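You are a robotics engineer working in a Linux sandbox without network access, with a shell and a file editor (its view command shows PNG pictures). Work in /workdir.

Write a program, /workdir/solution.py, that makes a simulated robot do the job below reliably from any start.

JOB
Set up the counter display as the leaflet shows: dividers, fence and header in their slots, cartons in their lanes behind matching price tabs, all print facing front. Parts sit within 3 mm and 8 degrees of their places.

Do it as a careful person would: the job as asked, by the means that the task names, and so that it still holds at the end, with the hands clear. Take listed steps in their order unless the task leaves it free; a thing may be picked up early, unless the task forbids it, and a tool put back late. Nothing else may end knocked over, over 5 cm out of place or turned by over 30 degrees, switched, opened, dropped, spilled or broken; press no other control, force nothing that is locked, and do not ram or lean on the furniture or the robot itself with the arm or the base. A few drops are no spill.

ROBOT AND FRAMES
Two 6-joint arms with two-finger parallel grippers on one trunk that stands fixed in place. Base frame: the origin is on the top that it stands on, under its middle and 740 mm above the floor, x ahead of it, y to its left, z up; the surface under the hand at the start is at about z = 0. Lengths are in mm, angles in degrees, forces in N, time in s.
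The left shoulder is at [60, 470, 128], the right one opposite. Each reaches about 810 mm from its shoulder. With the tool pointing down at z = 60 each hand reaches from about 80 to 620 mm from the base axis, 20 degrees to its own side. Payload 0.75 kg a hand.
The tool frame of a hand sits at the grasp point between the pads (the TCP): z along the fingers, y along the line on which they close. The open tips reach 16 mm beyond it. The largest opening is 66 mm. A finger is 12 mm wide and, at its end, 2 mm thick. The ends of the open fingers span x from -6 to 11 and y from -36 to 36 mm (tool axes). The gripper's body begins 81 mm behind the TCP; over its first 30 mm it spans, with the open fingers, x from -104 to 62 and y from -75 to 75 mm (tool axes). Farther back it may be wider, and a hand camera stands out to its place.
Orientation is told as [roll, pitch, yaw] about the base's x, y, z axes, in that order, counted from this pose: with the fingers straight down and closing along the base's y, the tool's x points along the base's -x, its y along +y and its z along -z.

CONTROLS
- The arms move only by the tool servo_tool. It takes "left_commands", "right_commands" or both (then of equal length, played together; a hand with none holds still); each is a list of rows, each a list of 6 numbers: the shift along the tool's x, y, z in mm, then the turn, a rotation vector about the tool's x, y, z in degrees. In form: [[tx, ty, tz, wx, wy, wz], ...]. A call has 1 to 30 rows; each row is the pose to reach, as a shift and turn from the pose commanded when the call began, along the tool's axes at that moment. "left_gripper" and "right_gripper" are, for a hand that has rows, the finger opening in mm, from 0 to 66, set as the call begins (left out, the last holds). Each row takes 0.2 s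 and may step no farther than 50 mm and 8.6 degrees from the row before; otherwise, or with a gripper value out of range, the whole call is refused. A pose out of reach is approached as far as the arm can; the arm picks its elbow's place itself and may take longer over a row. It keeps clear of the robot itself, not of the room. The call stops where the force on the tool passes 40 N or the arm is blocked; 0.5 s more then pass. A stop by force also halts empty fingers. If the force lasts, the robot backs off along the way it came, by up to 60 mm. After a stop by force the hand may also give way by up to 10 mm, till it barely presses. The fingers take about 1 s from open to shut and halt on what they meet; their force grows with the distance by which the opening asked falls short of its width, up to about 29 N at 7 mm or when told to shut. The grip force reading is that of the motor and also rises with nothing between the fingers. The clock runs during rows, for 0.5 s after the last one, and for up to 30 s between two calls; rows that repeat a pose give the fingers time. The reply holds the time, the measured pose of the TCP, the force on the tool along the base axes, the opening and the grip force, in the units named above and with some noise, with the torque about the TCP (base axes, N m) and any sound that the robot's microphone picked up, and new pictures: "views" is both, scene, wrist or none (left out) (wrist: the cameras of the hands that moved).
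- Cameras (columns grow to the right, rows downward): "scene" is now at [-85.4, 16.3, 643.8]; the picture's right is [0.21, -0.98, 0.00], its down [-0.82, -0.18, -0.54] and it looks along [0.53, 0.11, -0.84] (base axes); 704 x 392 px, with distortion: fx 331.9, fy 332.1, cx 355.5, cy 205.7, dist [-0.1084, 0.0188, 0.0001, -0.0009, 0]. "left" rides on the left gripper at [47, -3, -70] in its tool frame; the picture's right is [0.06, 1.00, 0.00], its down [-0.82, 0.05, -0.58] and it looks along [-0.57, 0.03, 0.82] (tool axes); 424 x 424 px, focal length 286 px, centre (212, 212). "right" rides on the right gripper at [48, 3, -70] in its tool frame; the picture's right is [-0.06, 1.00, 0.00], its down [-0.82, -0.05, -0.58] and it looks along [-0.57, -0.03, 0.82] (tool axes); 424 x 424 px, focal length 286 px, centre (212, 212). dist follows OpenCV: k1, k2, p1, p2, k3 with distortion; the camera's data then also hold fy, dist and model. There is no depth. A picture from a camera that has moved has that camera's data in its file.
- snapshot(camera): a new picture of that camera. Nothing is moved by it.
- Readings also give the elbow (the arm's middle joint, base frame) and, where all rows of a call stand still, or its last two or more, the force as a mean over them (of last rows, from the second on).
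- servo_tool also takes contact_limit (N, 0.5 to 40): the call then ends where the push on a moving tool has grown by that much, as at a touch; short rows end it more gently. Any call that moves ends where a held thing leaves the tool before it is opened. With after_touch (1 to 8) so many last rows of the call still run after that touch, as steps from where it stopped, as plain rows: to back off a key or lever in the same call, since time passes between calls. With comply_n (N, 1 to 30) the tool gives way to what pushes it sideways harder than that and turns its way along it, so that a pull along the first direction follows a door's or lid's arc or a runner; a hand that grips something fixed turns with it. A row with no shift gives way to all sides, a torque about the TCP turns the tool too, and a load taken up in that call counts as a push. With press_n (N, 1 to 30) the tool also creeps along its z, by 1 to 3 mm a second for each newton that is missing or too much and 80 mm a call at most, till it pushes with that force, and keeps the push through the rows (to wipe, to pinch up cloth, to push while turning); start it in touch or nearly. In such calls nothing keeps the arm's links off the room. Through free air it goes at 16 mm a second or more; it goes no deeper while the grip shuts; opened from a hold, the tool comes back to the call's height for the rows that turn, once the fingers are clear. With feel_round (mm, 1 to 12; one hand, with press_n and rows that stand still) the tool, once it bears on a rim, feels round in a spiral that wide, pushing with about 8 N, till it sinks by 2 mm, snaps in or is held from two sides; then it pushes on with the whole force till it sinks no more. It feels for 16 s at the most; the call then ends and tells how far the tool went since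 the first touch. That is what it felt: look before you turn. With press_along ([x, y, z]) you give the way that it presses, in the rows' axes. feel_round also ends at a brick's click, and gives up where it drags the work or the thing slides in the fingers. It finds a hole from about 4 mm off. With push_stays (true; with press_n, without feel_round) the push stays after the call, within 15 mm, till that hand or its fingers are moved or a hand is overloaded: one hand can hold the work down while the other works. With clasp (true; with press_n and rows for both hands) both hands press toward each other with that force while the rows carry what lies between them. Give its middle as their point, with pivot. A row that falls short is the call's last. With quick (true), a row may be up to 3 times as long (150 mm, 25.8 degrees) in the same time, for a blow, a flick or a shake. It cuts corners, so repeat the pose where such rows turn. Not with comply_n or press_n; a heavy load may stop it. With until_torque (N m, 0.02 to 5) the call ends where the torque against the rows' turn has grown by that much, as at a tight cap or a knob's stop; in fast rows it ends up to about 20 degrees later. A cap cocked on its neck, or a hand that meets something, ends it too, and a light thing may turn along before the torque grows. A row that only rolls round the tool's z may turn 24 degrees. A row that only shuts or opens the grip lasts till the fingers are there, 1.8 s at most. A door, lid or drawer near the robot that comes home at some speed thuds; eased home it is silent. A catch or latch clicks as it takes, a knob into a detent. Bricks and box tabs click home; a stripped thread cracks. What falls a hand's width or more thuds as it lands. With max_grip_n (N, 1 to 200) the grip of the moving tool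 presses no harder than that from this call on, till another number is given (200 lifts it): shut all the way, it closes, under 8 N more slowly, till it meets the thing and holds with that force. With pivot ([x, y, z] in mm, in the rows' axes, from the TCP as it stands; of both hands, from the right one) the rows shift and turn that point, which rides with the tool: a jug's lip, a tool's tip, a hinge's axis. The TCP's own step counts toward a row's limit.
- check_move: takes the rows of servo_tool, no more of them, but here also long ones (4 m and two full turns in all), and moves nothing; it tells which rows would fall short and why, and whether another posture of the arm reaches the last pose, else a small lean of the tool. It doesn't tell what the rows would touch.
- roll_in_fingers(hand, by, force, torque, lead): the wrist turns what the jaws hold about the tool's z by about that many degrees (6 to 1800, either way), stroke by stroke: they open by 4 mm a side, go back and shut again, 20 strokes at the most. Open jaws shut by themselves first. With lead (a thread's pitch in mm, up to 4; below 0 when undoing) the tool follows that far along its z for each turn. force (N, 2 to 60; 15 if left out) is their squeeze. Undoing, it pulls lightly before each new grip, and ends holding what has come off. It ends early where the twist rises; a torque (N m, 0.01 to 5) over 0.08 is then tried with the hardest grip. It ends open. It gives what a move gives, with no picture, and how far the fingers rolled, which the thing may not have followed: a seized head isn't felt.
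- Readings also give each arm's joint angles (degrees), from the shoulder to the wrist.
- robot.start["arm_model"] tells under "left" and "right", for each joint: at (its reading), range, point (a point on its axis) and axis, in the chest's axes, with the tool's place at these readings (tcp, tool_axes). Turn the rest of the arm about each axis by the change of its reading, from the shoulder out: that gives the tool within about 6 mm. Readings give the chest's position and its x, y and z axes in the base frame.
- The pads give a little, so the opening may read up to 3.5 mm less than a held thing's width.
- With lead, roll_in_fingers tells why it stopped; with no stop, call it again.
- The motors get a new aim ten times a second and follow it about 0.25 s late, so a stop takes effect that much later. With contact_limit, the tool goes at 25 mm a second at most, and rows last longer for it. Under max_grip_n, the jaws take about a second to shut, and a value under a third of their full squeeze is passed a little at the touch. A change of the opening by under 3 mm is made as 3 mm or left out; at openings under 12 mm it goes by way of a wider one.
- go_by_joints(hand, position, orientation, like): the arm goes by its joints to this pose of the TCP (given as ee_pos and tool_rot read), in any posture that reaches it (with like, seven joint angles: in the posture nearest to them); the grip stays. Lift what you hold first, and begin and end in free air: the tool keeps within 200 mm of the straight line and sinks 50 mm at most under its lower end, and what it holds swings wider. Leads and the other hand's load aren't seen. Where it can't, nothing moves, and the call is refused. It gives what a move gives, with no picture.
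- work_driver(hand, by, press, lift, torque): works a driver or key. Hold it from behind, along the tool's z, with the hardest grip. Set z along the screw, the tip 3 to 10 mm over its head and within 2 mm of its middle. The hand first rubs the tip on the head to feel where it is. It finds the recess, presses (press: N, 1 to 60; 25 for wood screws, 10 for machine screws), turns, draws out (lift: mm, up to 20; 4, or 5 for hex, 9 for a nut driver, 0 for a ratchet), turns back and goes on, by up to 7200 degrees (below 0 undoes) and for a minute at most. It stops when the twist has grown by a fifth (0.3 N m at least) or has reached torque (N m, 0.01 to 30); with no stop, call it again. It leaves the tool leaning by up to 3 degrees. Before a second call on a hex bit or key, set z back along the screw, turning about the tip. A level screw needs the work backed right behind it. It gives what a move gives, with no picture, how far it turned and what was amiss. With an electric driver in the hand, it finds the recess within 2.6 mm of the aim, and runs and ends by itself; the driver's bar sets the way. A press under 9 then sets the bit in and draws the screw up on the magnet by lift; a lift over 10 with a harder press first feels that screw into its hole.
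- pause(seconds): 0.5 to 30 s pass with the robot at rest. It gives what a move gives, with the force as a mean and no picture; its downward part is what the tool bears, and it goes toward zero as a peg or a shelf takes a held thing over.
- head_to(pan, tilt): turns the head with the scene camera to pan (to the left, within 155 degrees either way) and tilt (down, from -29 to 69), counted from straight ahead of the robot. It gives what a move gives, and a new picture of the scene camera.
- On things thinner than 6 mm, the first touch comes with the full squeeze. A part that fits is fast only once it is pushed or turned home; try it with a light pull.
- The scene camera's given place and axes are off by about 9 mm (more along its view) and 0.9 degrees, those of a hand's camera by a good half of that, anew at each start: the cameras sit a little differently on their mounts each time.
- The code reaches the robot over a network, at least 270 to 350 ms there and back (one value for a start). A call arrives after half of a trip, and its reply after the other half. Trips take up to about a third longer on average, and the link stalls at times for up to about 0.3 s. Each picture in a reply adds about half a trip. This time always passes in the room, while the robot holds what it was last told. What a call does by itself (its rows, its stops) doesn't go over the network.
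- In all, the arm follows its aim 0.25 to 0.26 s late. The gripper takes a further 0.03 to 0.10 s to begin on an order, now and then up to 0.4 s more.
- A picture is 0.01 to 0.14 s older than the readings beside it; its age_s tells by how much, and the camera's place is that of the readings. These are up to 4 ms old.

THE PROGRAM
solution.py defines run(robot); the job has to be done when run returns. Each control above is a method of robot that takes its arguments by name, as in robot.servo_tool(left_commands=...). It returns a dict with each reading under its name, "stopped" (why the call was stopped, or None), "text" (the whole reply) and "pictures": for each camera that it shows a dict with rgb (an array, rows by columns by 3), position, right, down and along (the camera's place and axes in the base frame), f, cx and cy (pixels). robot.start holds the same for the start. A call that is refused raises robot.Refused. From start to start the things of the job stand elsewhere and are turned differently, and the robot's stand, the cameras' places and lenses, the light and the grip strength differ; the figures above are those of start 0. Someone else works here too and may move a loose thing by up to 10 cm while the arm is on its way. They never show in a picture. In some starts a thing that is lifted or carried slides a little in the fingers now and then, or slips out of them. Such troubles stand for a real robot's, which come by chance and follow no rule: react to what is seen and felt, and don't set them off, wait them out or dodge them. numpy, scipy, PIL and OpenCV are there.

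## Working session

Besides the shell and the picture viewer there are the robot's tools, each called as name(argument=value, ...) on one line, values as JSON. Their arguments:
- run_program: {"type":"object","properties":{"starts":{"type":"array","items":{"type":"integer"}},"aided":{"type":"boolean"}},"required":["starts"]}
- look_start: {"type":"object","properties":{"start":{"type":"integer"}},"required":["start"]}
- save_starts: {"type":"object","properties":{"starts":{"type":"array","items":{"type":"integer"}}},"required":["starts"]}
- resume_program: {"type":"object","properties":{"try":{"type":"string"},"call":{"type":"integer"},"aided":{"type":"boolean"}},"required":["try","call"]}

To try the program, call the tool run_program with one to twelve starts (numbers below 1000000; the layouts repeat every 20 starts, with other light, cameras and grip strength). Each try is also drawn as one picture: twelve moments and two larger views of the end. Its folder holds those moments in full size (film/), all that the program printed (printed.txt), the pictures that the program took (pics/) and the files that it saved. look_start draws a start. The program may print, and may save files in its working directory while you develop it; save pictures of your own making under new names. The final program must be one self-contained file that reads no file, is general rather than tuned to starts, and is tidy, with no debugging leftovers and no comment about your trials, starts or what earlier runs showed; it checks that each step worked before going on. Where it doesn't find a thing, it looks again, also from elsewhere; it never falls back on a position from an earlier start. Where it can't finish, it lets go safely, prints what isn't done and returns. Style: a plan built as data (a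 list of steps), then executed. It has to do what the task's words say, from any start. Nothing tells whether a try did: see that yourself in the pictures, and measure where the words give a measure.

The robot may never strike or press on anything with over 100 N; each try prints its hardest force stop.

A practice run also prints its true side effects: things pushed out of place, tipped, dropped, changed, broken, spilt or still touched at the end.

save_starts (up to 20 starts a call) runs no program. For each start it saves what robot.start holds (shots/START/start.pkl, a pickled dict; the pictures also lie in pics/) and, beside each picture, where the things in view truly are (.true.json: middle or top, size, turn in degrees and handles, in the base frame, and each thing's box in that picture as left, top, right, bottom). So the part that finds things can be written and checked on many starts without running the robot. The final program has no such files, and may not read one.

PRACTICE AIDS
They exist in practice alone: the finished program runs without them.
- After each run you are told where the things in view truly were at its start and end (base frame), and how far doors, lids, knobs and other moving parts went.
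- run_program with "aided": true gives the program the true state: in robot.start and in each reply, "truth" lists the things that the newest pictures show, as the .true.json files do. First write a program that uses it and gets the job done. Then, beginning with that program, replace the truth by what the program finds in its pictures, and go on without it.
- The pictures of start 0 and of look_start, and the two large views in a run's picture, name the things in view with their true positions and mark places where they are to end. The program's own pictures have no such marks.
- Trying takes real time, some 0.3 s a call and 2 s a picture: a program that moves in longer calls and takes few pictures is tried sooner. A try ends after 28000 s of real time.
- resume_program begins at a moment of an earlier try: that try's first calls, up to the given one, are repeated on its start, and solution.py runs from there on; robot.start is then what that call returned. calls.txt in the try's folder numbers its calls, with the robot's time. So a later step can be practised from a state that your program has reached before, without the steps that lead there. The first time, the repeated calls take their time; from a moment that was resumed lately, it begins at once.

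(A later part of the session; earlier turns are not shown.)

```bash
cd /workdir && cat src/f_work.py | sed -n 420,800p
```

```text
    def plan_leg(self, part, step):
        """The next leg on a part's way to its place: the last one if one arm can well do it, else one to a rest."""
        direct = self.best_leg(part, part.pose, step)
        options = [direct] if direct else []
        for rest in self.rests(part) if not direct or direct.cost > RELAY else []:
            onward = rest is not step and self.best_leg(part, self.pose_of(rest), step)
            leg = onward and self.best_leg(part, part.pose, rest)
            if leg and apart(self.pose_of(rest), part.pose)[0] > 10:
                options.append(leg._replace(cost=leg.cost + onward.cost + RELAY))
        return cheapest(options)

    def clearing_legs(self, part):
        """Legs that take aside a carton which stands too close to a part."""
        for other in sorted(self.lying_about(), key=partial(space_between, part)):
            if other is not part and not other.thin and space_between(part, other) < 45 and not self.has_fallen(other):
                spots = (spot for spot in self.spots(other, other.pose[:2, 3]) if part.distance(spot[None], 110) == 110)
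                for spot in itertools.islice(spots, 0, 30, 3):
                    yield self.best_leg(other, other.pose, self.resting(other, spot))

    def choose_leg(self, parts, step):
        legs = itertools.chain((self.plan_leg(part, step) for part in parts), *map(self.clearing_legs, parts))
        leg = next(filter(None, legs), None)
        if not leg and parts[0].thin and self.setbacks:
            return self.lifting_leg(parts[0])
        if not leg:
            raise Setback(f'no way to grip the {step.kind.name}')
        return leg

    def righting_leg(self, part):
        """A leg that stands a fallen carton up, lays it where another leg can do that, or else makes room for it."""
        def legs(start, spots, postures):
            return filter(None, (self.best_leg(part, start, self.resting(part, spot, posture))
                                 for spot in spots for posture in postures))

        def with_onward(leg):
            onward = cheapest(legs(leg.stop, [leg.stop[:3, 3]], upright))
            return leg._replace(cost=leg.cost + (onward.cost if onward else 500))

        upright, lying, overturned = (QUARTER_TURNS[QUARTER_TURNS[:, 2, 2] == z] for z in (1, 0, -1))
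        for margin in (50, 30, 15):
            free = [spot for near in RIGHTING_SPOTS for spot in itertools.islice(self.spots(part, near, margin), 1)]
            leg = (cheapest(legs(part.pose, free, upright)) or cheapest(map(with_onward, legs(part.pose, free, lying)))
                   or cheapest(legs(part.pose, free, overturned)))
            if leg:
                return leg
        return self.room_leg(part)

    def lifting_leg(self, part):
        """A leg that pinches a fallen thin part, for the other hand or to lay it in the open, or that makes room."""
        ways = [(grip, None, 0) for grip in edge_grips(part)]
        ways += [(grip, part.pose, 12 + cost) for grip, cost in level_grips(part)]
        legs = [Leg(part, arm, grip, stop, cost + self.effort(arm, part, grip, part.pose, 50))
                for grip, stop, cost in ways for arm in self.arms]
        for leg in sorted((leg for leg in legs if leg.cost < np.inf), key=lambda leg: leg.cost)[:6]:
            if leg.stop is None:
                return leg
            for stop in self.asides(leg.arm, part, leg.grip, flattest(leg.grip), RIGHTING_SPOTS[0]):
                onward = itertools.product(self.arms, edge_grips(Part(part.kind, stop)))
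                if any(self.effort(arm, part, grip, stop, 50) < np.inf for arm, grip in onward):
                    return leg._replace(stop=stop)
        return self.room_leg(part)

    def room_leg(self, part):
        """A leg that takes a carton away from beside a fallen part, even one that was in its place."""
        for step, other in list(self.placed.items()):
            if not other.thin and space_between(part, other) < 25:
                self.reopen(step)
        leg = next(filter(None, self.clearing_legs(part)), None)
        if not leg:
            raise Setback(f'no way to grip the fallen {part.kind.name}')
        return leg

    def backing_leg(self, step):
        """A leg that takes out the last of the cartons that went in after a step's own and hinder it, if any."""
        for later, part in itertools.product(PLAN[:PLAN.index(step):-1], self.loose + list(self.placed.values())):
            if part.kind is later.kind in (step.kind, STRAWS) and apart(part.pose, self.pose_of(later))[0] < 15:
                leg = cheapest(filter(None, (self.best_leg(part, part.pose, rest) for rest in self.rests(part))))
                if leg and self.placed.get(later) is part:
                    self.reopen(later)
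                return leg
        return None

    # Taking a part

    def locate(self, part, view, arm, sigma, ranges=None):
        """Corrects a loose part's pose by a view, and tells whether the view shows it well enough for that."""
        before, frame, bodies = part.pose, part.pose @ levelling(part.pose), self.scene(arm)
        rating = None if part.long else partial(plainness, view, colour_masks(view, arm.white), bodies, part)
        if part.prints:
            coarse = [r and (r[0], 2.5 * r[1]) for r in ranges or (0,) * 6]
            seen = fit_print(part, view, frame, sigma, coarse).share > 0.4
        else:
            fit = fit_body(part, [view], bodies, frame, sigma, ranges, rating)
            least = 1.25 - rating()[0] if not part.thin else 0.4 if ranges else 0.33
            seen = fit.count >= 15 and fit.share > min(least, 0.8 if ranges else 0.5)  # glare may hide its colour
        part.pose = part.pose if seen else before
        if part.rack:
            part.rack.pose = part.pose
        return seen

    def lose(self, part):
        """Gives up a part's pose: one in the tray is inspected first, any other is searched for anew."""
        if not self.holder(part) and (part.doubted or not self.in_tray(part)):
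            self.forget(part)
        part.doubted = True
        raise Setback(f'the {part.kind.name} is not where it was')

    def look_at(self, arm, part, turned):
        """Goes to where a camera has a good view of a part, and corrects the part's pose by it."""
        self.make_way(arm, part)
        top = part.pose[:3, 3] + (0, 0, max(part.height() - 12, 0))
        nearest = max(150, 1.15 * max(part.kind.size[:2]))
        goals = (arm.aimed(turn('z', yaw) @ turned @ turn('y', -lean) @ turn('x', roll), top, nearest + more)
                 for yaw in (0, 35, -35, 70, -70, 180) for lean in (0, -12, 12, -24, 24, -36, -48)
                 for more in (0, 30, 60, 100, -20) for roll in ((18, -18) if part.thin else (0,)))
        goals = list(itertools.islice((goal for goal in goals if self.has_room(arm, goal, 20)), 3))
        if not goals:
            raise Setback(f'no view of the {part.kind.name}')
        self.travel(arm, goals[self.setbacks % len(goals)], **{arm.side + '_gripper': OPEN})
        view = arm.view(arm.picture())
        sigma = (10, 10, 0.5, 0.5, 2.5 if part.thin else 0.5, 10)  # a thin part leans in its slot
        ranges = standing_ranges(part)
        if self.holder(part):
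            sigma, ranges = (5, 5, 5, 3, 3, 3), ((7.2, 1.2), (7.2, 1.2), (7.2, 1.2), (4, 4), 0, (4, 4))
        if not self.locate(part, view, arm, sigma, ranges):
            self.lose(part)
        return view

    def looks_at(self, middle):
        """Views of a point from all the sides that the cameras reach, each with its colour masks."""
        looks, arms = {}, sorted(self.arms, key=lambda arm: middle[1] * arm.inward)
        for margin, arm, yaw in itertools.product((40, 22), arms, range(-150, 180, 60)):
            if yaw not in looks and (margin == 40 or len(looks) < 4):
                goals = (arm.aimed(leaned(yaw, tilt), middle, distance)
                         for tilt in (10, -5, -20, 25, -35) for distance in (250, 210))
                goal = next((goal for goal in goals if self.has_room(arm, goal, margin)), None)
                if goal is not None:
                    self.make_way(arm)
                    self.travel(arm, goal, margin=margin - 5, **{arm.side + '_gripper': OPEN})
                    view = arm.view(arm.picture())
                    looks[yaw] = view, colour_masks(view, arm.white)
        return list(looks.values())

    def inspect(self, part):
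        """Finds out how a part lies that may have toppled."""
        looks, before = self.looks_at(part.pose[:3, 3]), part.pose
        views = [view for view, _ in looks]
        if len(looks) < 2:
            self.lose(part)
        if not part.thin or fit_body(part, views, self.things(), before, (10, 10, 3, 3, 3, 10),
                                     standing_ranges(part)).share < 0.5:
            self.unrack(part)
            part.pose = before
            share = fit_fallen(part, looks, [body for body in self.things() if body is not part])
            if part.thin:
                share = 0.15 + fit_body(part, views, self.things(), part.pose, (4, 4, 4, 6, 6, 6)).share
            if share < 0.5:
                self.lose(part)
        name_faces(part, looks, self.things())
        part.doubted, part.faced, part.prints = False, True, None
        level = part.pose @ levelling(part.pose)
        flat = turn('z', np.degrees(np.arctan2(level[1, 0], level[0, 0]))) @ levelling(part.pose).T
        flat = self.resting(part, part.pose[:3, 3], flat)
        if max(apart(part.pose, flat)) < (3 if part.thin else 9):
            part.pose = flat

    def has_fallen(self, part):
        if part.thin:
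            return part.pose[2, 2] < 0.75
        return part.pose[2, 2] < 0.985 or part.pose[2, 3] > self.resting(part, part.pose[:3, 3])[2, 3] + 8

    def read_print(self, arm, part):
        """Finds out which way a part's print faces."""
        for yaw in sorted((0, 180), key=lambda yaw: -(part.pose @ turn('z', yaw))[0, 0]):
            view = self.look_at(arm, part, turn_of(part.pose @ leaned(yaw, 0)))
            side = print_side(view, colour_masks(view, arm.white), self.scene(arm), part)
            if side:
                part.pose, part.faced, part.prints = part.pose @ turn('z', 90 - 90 * side), True, None
                return
        raise Setback(f"the {part.kind.name}'s print could not be made out")

    def pick(self, leg):
        part, arm, grip = leg.part, leg.arm, leg.grip
        if not shows_print(part, grip):
            part.prints = None
        giver, by_edges = self.holder(part), is_by_edges(part, grip)
        fallen = self.has_fallen(part) and not giver
        self.misses.append(part.pose @ grip)
        self.make_way(arm, part)
        if not fallen:
            self.look_at(arm, part, turn_of(part.pose @ grip))
        above, opening = part.kind.bite + 14, min(OPEN, width_in(part, grip) + (9 if by_edges else 16))
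        self.travel(arm, backed(part.pose @ grip, above), **{arm.side + '_gripper': max(opening, 40)})
        view = arm.view(arm.picture())
        fit = LOOSE_FIT if by_edges or giver else LEANING_FIT if part.long else STANDING_FIT
        if not self.locate(part, view, arm, *fit):
            if not (part.thin or fallen) or absence(view, colour_masks(view, arm.white), self.things(), part) > 0.3:
                self.lose(part)
        if shows_print(part, grip):
            learn_print(part, view)
        if arm.gap > opening + 3:
            arm.set_gap(opening)
        arm.glide(backed(part.pose @ grip, above - 8))
        arm.settle(part.pose @ grip, 0.9)
        for depth in (3, 6):
            if by_edges and arm.force[2] < 7:  # the fingertips go down onto what it lies on
                arm.glide(part.pose @ grip @ shift(0, 0, depth), 1, free=False)
        held = six(inv(part.pose @ grip) @ arm.tool())
        arm.set_gap(0, EDGE_GRIP if by_edges else 200 if part.thin else CARTON_GRIP, rows=8)
        if not max(1, width_in(part, grip) - 5) < arm.gap < width_in(part, grip) + 3:
            part.doubted = True
            raise Setback(f'the fingers did not close on the {part.kind.name}')
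        part.pose = arm.tool() @ inv(grip @ motion(held * (1, 0, 1, 0, 1, 0)))  # the pads turn it and centre it
        if part.prints:
            view = arm.view(arm.picture())
            self.locate(part, view, arm, (2, 1, 2, 0.05, 0.05, 0.5))
            learn_print(part, view)
        arm.load, arm.grip, part.rack, self.leg = part, inv(part.pose) @ arm.tool(), None, leg
        part.doubted, self.misses = fallen, []
        if giver:
            self.let_go(giver, giver.tool() @ shift(0, 0, -40))
        else:
            arm.glide(up(arm.tool(), 30), free=False)

    def hold_out(self, arm):
        """Shows the part in an arm's fingers to the other hand, with its top edge up."""
        goals = [pose @ arm.grip for pose in PASSING_POSES]
        goals = [goal for goal in goals if goal[1:3, 2] @ (arm.inward, -1) > 1.2 and arm.solve(goal) is not None]
        if not goals:
            raise Setback(f'the {arm.load.kind.name} cannot be passed on')
        self.travel(arm, goals[self.setbacks % len(goals)])

    def hand_over(self, giver, step):
        """Passes a part that is held by its edges to the other hand, which takes it by its faces."""
        part, taker = giver.load, self.other(giver)
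        self.park(taker)
        self.hold_out(giver)
        if part.marks and giver.grip[0, 2] < 0:  # its print was underneath
            view = self.look_at(taker, part, turn_of(part.pose @ leaned(0, 0)))
            name_faces(part, [(view, colour_masks(view, taker.white))], self.scene(taker))
            giver.grip = inv(part.pose) @ giver.tool()
            if part.pose[2, 2] < 0:
                self.park(taker)
                self.hold_out(giver)
        leg = self.plan_leg(part, step)
        if not leg:
            raise Setback(f'the {part.kind.name} cannot be taken over')
        self.pick(leg)

    # Putting it in its place

    def watch(self, watcher, part, poses, angles):
        """Takes the free hand to where its camera best sees a part at the last of its poses, held at these angles."""
        worker = self.other(watcher)
        ghosts = [Part(part.kind, pose) for pose in poses]
        busy = self.obstacles(part) + ghosts + [body for q in angles for body in worker.bodies(q)]
        bodies = [body for body in self.things() if body is not part] + [ghosts[-1]] + worker.bodies(angles[-1])
        point = 0.7 * poses[-1][:3, 3] + 0.3 * self.tray.pose[:3, 3]
        best = (0, None)
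        for yaw, tilt, distance in itertools.product((10, 30, 50, 70), (5, 20, 35), (220, 260, 310, 370)):
            goal = watcher.aimed(leaned(yaw * watcher.inward, tilt), point, distance)
            q = watcher.solve(goal)
            if q is None or goal[2, 3] < 100 or clearance(watcher.points(q, OPEN), busy, 25) < 25:
                continue
            view = watcher.view(self.robot.start['pictures'][watcher.side], q)
            edges = view.edges(bodies, [ghosts[-1]], 3.5)
            slopes = view.slopes(edges, poses[-1])
            spread = inv(slopes.T @ slopes + np.eye(6)).diagonal()
            toward = apply(inv(poses[-1]), view.pose[:3, 3])
            facing = min(abs(toward[0]) / norm(toward), 0.45)
            merit = facing ** 2 / (spread @ (1, 1, 0.3, *np.radians(part.half[[2, 2, 1]]) ** 2))
            best = max(best, (merit, goal), key=lambda option: option[0])
        if best[1] is None:
            raise Setback(f'no view of the place of the {part.kind.name}')
        self.travel(watcher, best[1], **{watcher.side + '_gripper': OPEN})

    def face_on(self, part):
        """Corrects how far left or right the fence or the header is by the head camera: the hands look along them."""
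        if part.kind in (FENCE, HEADER):
            view, before = self.head_view(), part.pose
            fit_camera(view, self.things(), [self.tray], self.tray.pose, (3, 3, 0.01, 0.01, 0.01, 0.5))
            if fit_body(part, [view], self.things(), part.pose, (0.01, 4, 0.01, 0.01, 0.01, 0.01)).share < 0.4:
                part.pose = before

    def fit_thin(self, part, views, watcher, frame, fits):
        """Corrects a thin part's pose by both arms' views; a wider fit has to do clearly better than a narrower one.

        Gives the shares of its edges and of its face that look as they should.
        """
        plain = partial(plainness, views[watcher], colour_masks(views[watcher], watcher.white), self.things(), part)
        expected, best, merit, pose = part.pose, Fit(0, -1, None), -1, part.pose
        for sigma, ranges in fits:
            if best.share < 0.6:
                part.pose = expected
                fit = fit_body(part, list(views.values()), self.things(), frame, sigma, ranges)
                if fit.share * plain()[0] > merit + 0.08 and fit.count > 1.15 * best.count:
                    best, merit, pose = fit, fit.share * plain()[0], part.pose
        part.pose = pose if best.share > 0.3 else expected
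        self.face_on(part)
        return best.share, plain()[0]

    def measure(self, arm, fits=HELD_FITS):
        """Corrects the pose of the part in an arm's fingers: a carton by its print, a thin part by both cameras."""
        part, watcher = arm.load, self.other(arm)
        views = {camera: self.sight(camera) for camera in ([arm, watcher] if part.thin else [arm])}
        part.pose = expected = arm.tool() @ inv(arm.grip)
        if part.thin:
            share = max(self.fit_thin(part, views, watcher, arm.tool(), fits))
        else:
            share = fit_print(part, views[arm], arm.tool(), (10, 1, 10, 1, 10, 1),
                              ((12, 3), 0, (16, 4), 0, (24, 8), 0)).share
        if share < 0.4:
            part.pose, part.doubted = expected, True
            raise Setback(f'the {part.kind.name} has shifted in the fingers')
        arm.grip = inv(part.pose) @ arm.tool()

    def end_heights(self, part):
        """How high over the tray's floor a part's foot reaches at its -y end and at its +y end."""
        return apply(inv(self.tray.pose) @ part.pose, part.corners[::2])[:, 2].reshape(2, 2).max(0)

    def over(self, step, height, aside):
        """A pose above a step's place, and off it along the tray's x."""
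        return self.tray.pose @ shift(aside, 0, height) @ inv(self.tray.pose) @ self.pose_of(step)

    def pass_gate(self, arm, step, rim, aside):
        """Eases the held part down past a rim; where only one end went in, the next try is nearer to that end."""
        part, along = arm.load, 0
        for attempt in range(GATE_TRIES):
            arm.settle(self.over(step, rim + 3, aside) @ shift(0, along, 0) @ arm.grip, 0.8, 3)
            for depth in (7.5, 11.5):
                goal = self.over(step, rim - depth, aside) @ shift(0, along, 0) @ arm.grip
                if part.thin or attempt:
                    arm.feel(goal, *sways(part, arm.grip, min(3, 1.8 + 0.4 * attempt)))
                else:
                    arm.glide(goal, 1, free=False)
                self.measure(arm)
                ends = self.end_heights(part)
                blocked = part.thin and arm.force[2] > 7
                if ends.max() < rim - 3.5 and apart(part.pose, self.pose_of(step))[1] < 6 and not blocked:
                    return
                if np.ptp(ends) > 3.5 or arm.force[2] > 4:
                    break
            if part.thin and np.ptp(ends) > 3.5:
                along = np.clip(along + np.sign(ends[0] - ends[1]), -3, 3)
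            arm.glide(up(arm.tool(), max(2, rim + 6 - ends.min())), free=False)
            self.measure(arm)
        raise Setback(f'the {part.kind.name} would not go in')

    def insert(self, arm, step):
        part, (rim, aside) = arm.load, step.gates[0]
        self.travel(arm, self.over(step, rim + 16, aside) @ arm.grip)
        if part.thin:
            poses = [self.over(step, height, aside) for height in (85, 0, rim + 6)]
            angles = [arm.raised(arm.angles, (pose @ arm.grip)[2, 3]) for pose in poses]
            self.watch(self.other(arm), part, poses, angles)
        arm.glide(self.over(step, rim + 8, aside) @ arm.grip)
        self.measure(arm, FIRST_FITS)
        for rim, next_aside in step.gates:
            if next_aside != aside:
                arm.glide(self.over(step, rim + 7, aside) @ arm.grip)
            aside = next_aside
            self.pass_gate(arm, step, rim, aside)
        if not part.thin:
            arm.glide(self.over(step, 4, aside) @ arm.grip)
            arm.settle(self.over(step, 3, 0) @ arm.grip, 0.6, 3)
        arm.glide(self.over(step, -1.5 if part.thin else -0.5, 0) @ arm.grip, 1.5, free=False)
        self.measure(arm)
        if self.end_heights(part).max() > (5.5 if part.thin else 8):
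            raise Setback(f'the {part.kind.name} did not go all the way down')

    def set_down(self, arm, target):
        part = arm.load
        self.travel(arm, up(target, 25) @ arm.grip)
        if part.prints:
            with suppress(Setback):
                self.measure(arm)
        arm.glide(up(target, 6) @ arm.grip)
        arm.glide(up(target, -1.5) @ arm.grip, 1.5, free=False)
        part.pose, part.prints = up(part.pose, target[2, 3] - part.pose[2, 3]), None
```

```bash
cd /workdir && cat src/f_work.py | sed -n 800,1100p; md5sum solution.py; tail -n 12 solution.py
```

```text
    def let_go(self, arm, away=None):
        """Opens the fingers and draws back to a pose, or straight up."""
        part, arm.load = arm.load, None
        arm.set_gap(min(OPEN, width_in(part, arm.grip) + 12), rows=2)
        arm.glide(up(arm.tool(), part.kind.bite + 20) if away is None else away, 6, free=False)

    def check(self, arm, part, step):
        """Measures a part that stands free in the tray, and raises a setback unless it is at its place."""
        watcher = self.other(arm)
        views = {camera: self.sight(camera) for camera in ([watcher, arm] if part.thin else [arm])}
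        part.pose = place = self.pose_of(step)
        if part.thin:
            share = self.fit_thin(part, views, watcher, place, FREE_FITS)[0]
            share *= fit_body(part, [views[watcher]], self.things(), place, [0.01] * 6).count >= 5  # from the side too
        else:
            share = fit_print(part, views[arm], place, (5, 3, 8, 0.2, 0.2, 3), ((9, 3), (6, 3), (12, 4), 0, 0, 0)).share
            ray, high = apply(part.pose, part.half * (0, 0, 1)) - views[arm].pose[:3, 3], (part.pose - place)[2, 3]
            if high < 3:  # it stands on the floor, which tells its distance better than the size of its print does
                part.pose = shift(*-high * ray / ray[2]) @ part.pose
        if share < (0.42 if part.thin else 0.5):
            part.pose, part.doubted = place, True
            raise Setback(f'the {part.kind.name} could not be made out in its place')
        if not self.is_at(part, step):
            raise Setback(f'the {part.kind.name} is off its place')

    def is_at(self, part, step):
        """Whether a part is in its place. A thin part is either snug in its slot or over 6 mm off."""
        distance, angle = apart(part.pose, self.pose_of(step))
        return distance < (4.5 if part.thin else 2.4) and angle < 6

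    # The plan's steps

    def hunt(self, kind):
        """Looks from above with the hands for a part that the head doesn't see."""
        for arm, x, y in itertools.product(self.arms, (-90, 20, 130), (60, 190, 320)):
            spot = apply(self.tray.pose, np.array([x, -y * arm.inward, 0]))
            goals = (arm.aimed(leaned(0, tilt), spot, 270) for tilt in (-25, -10, 5))
            goal = next((goal for goal in goals if self.has_room(arm, goal, 20)), None)
            if goal is not None:
                self.make_way(arm)
                self.travel(arm, goal, **{arm.side + '_gripper': OPEN})
                self.survey(arm.view(arm.picture()), arm.white)
                if self.lying_about(kind):
                    return
        raise Setback(f'no {kind.name} was found')

    def take(self, step):
        """Picks up a part for a step, or one that is in the way, unless a close look finds the step done."""
        if not self.lying_about(step.kind):
            self.hunt(step.kind)
        for part in self.lying_about():
            if part.doubted and (part.kind is step.kind or not part.thin):
                self.inspect(part)
                if part.thin and self.is_at(part, step):
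                    return self.accept(part, step)
        standing = [part for part in self.lying_about(step.kind) if not self.has_fallen(part)]
        for part in filter(self.has_fallen, self.lying_about()):
            if not part.thin:
                return self.pick(self.righting_leg(part))
            if part.kind is step.kind and (self.in_tray(part) or not standing):
                return self.pick(self.lifting_leg(part))
        leg = step.kind in (LIGHTS, PEGS, STRAWS) and self.backing_leg(step)
        if leg:
            return self.pick(leg)
        leg = self.choose_leg(sorted(standing, key=lambda part: apart(part.pose, self.pose_of(step))[0]), step)
        if leg.part.kind is step.kind and not leg.part.faced:
            self.read_print(leg.arm, leg.part)
            leg = self.choose_leg([leg.part], step)
        if leg.part.kind is step.kind and self.is_at(leg.part, step):
            self.look_at(leg.arm, leg.part, turn_of(leg.part.pose @ leg.grip))
            if self.is_at(leg.part, step):
                return self.accept(leg.part, step)
        self.pick(leg)

    def accept(self, part, step):
        self.loose.remove(part)
        self.placed[step], self.setbacks, part.top = part, 0, None

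    def reopen(self, step):
        self.loose.append(self.placed.pop(step))

    def deliver(self, leg, step):
        if leg.stop is None:
            self.hand_over(leg.arm, step)
        elif isinstance(leg.stop, Step):
            self.insert(leg.arm, leg.stop)
            self.let_go(leg.arm)
            self.check(leg.arm, leg.part, leg.stop)
        else:
            self.set_down(leg.arm, leg.stop)
            self.let_go(leg.arm)
        if leg.stop is step:
            self.accept(leg.part, step)

    def advance(self, step):
        """Carries a part one leg toward the step's place."""
        if not any(arm.load for arm in self.arms):
            self.take(step)
        if any(arm.load for arm in self.arms):
            self.deliver(self.leg, step)

    def put_aside(self, arm):
        part = arm.load
        posture = flattest(arm.grip) if is_by_edges(part, arm.grip) else levelling(part.pose).T
        pose = next(self.asides(arm, part, arm.grip, posture, part.pose[:2, 3]), None)
        if pose is None:
            raise Setback(f'no room to put the {part.kind.name} down')
        self.set_down(arm, pose)
        self.let_go(arm)

    def withdraw(self, arm):
        """Opens empty fingers a little, and brings the hand straight up into free air."""
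        if not arm.load and arm.gap < OPEN - 4:
            with suppress(Setback):
                arm.set_gap(min(OPEN, arm.gap + 12), rows=2)
                arm.glide(backed(arm.tool(), 30), 8, free=False)
        if arm.tool()[2, 3] < 200:
            arm.move([arm.raised(arm.angles, arm.tool()[2, 3] + rise) for rise in (20, 40, 60)], 8, free=False)

    def recover(self, setback):
        """Frees the hands; a carton, or a thin part that has shifted in them, is put aside to be taken afresh."""
        self.setbacks += 1
        if isinstance(setback, Slip):
            part = setback.part
            part.pose, part.doubted = self.resting(part, part.pose[:3, 3], part.pose), True
        for arm in sorted(self.arms, key=lambda arm: bool(arm.load)):
            try:
                self.withdraw(arm)
                if arm.load and (not arm.load.thin or arm.load.doubted and arm.load.kind is not HEADER):
                    self.put_aside(arm)
            except Slip as slip:
                self.recover(slip)
            except Setback as further:
                print(further)

    def work(self, plan):
        """Does the steps in their order and takes a last look; stops at a step that fails time and again."""
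        tries = Counter()
        while True:
            step = next((step for step in plan if step not in self.placed), None)
            tries[step] += 1
            if tries[step] > TRIES:
                return
            try:
                if not self.ready:
                    self.prepare()
                self.look_around()
                if step is None:
                    return
                self.advance(step)
            except Setback as setback:
                print(f'{setback}; trying again')
                self.recover(setback)

    def finish(self):
        """Leaves the hands empty and clear."""
        for arm in self.arms:
            with suppress(Setback):
                if arm.load:
                    self.put_aside(arm)
        for arm in sorted(self.arms, key=lambda arm: arm.tool()[1, 3] * arm.inward):
            with suppress(Setback):
                self.park(arm)


def run(robot):
    shop = Workshop(robot)
    shop.work(PLAN)
    shop.finish()
    for step in PLAN:
        if step not in shop.placed:
            print(f'Not done: the {step.kind.name} at x = {step.x}, y = {step.y} in the tray.')
f49dbf42f7c5c325a45c73c93084ac7a  solution.py
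        for arm in sorted(self.arms, key=lambda arm: arm.tool()[1, 3] * arm.inward):
            with suppress(Setback):
                self.park(arm)


def run(robot):
    shop = Workshop(robot)
    shop.work(PLAN)
    shop.finish()
    for step in PLAN:
        if step not in shop.placed:
            print(f'Not done: the {step.kind.name} at x = {step.x}, y = {step.y} in the tray.')
```

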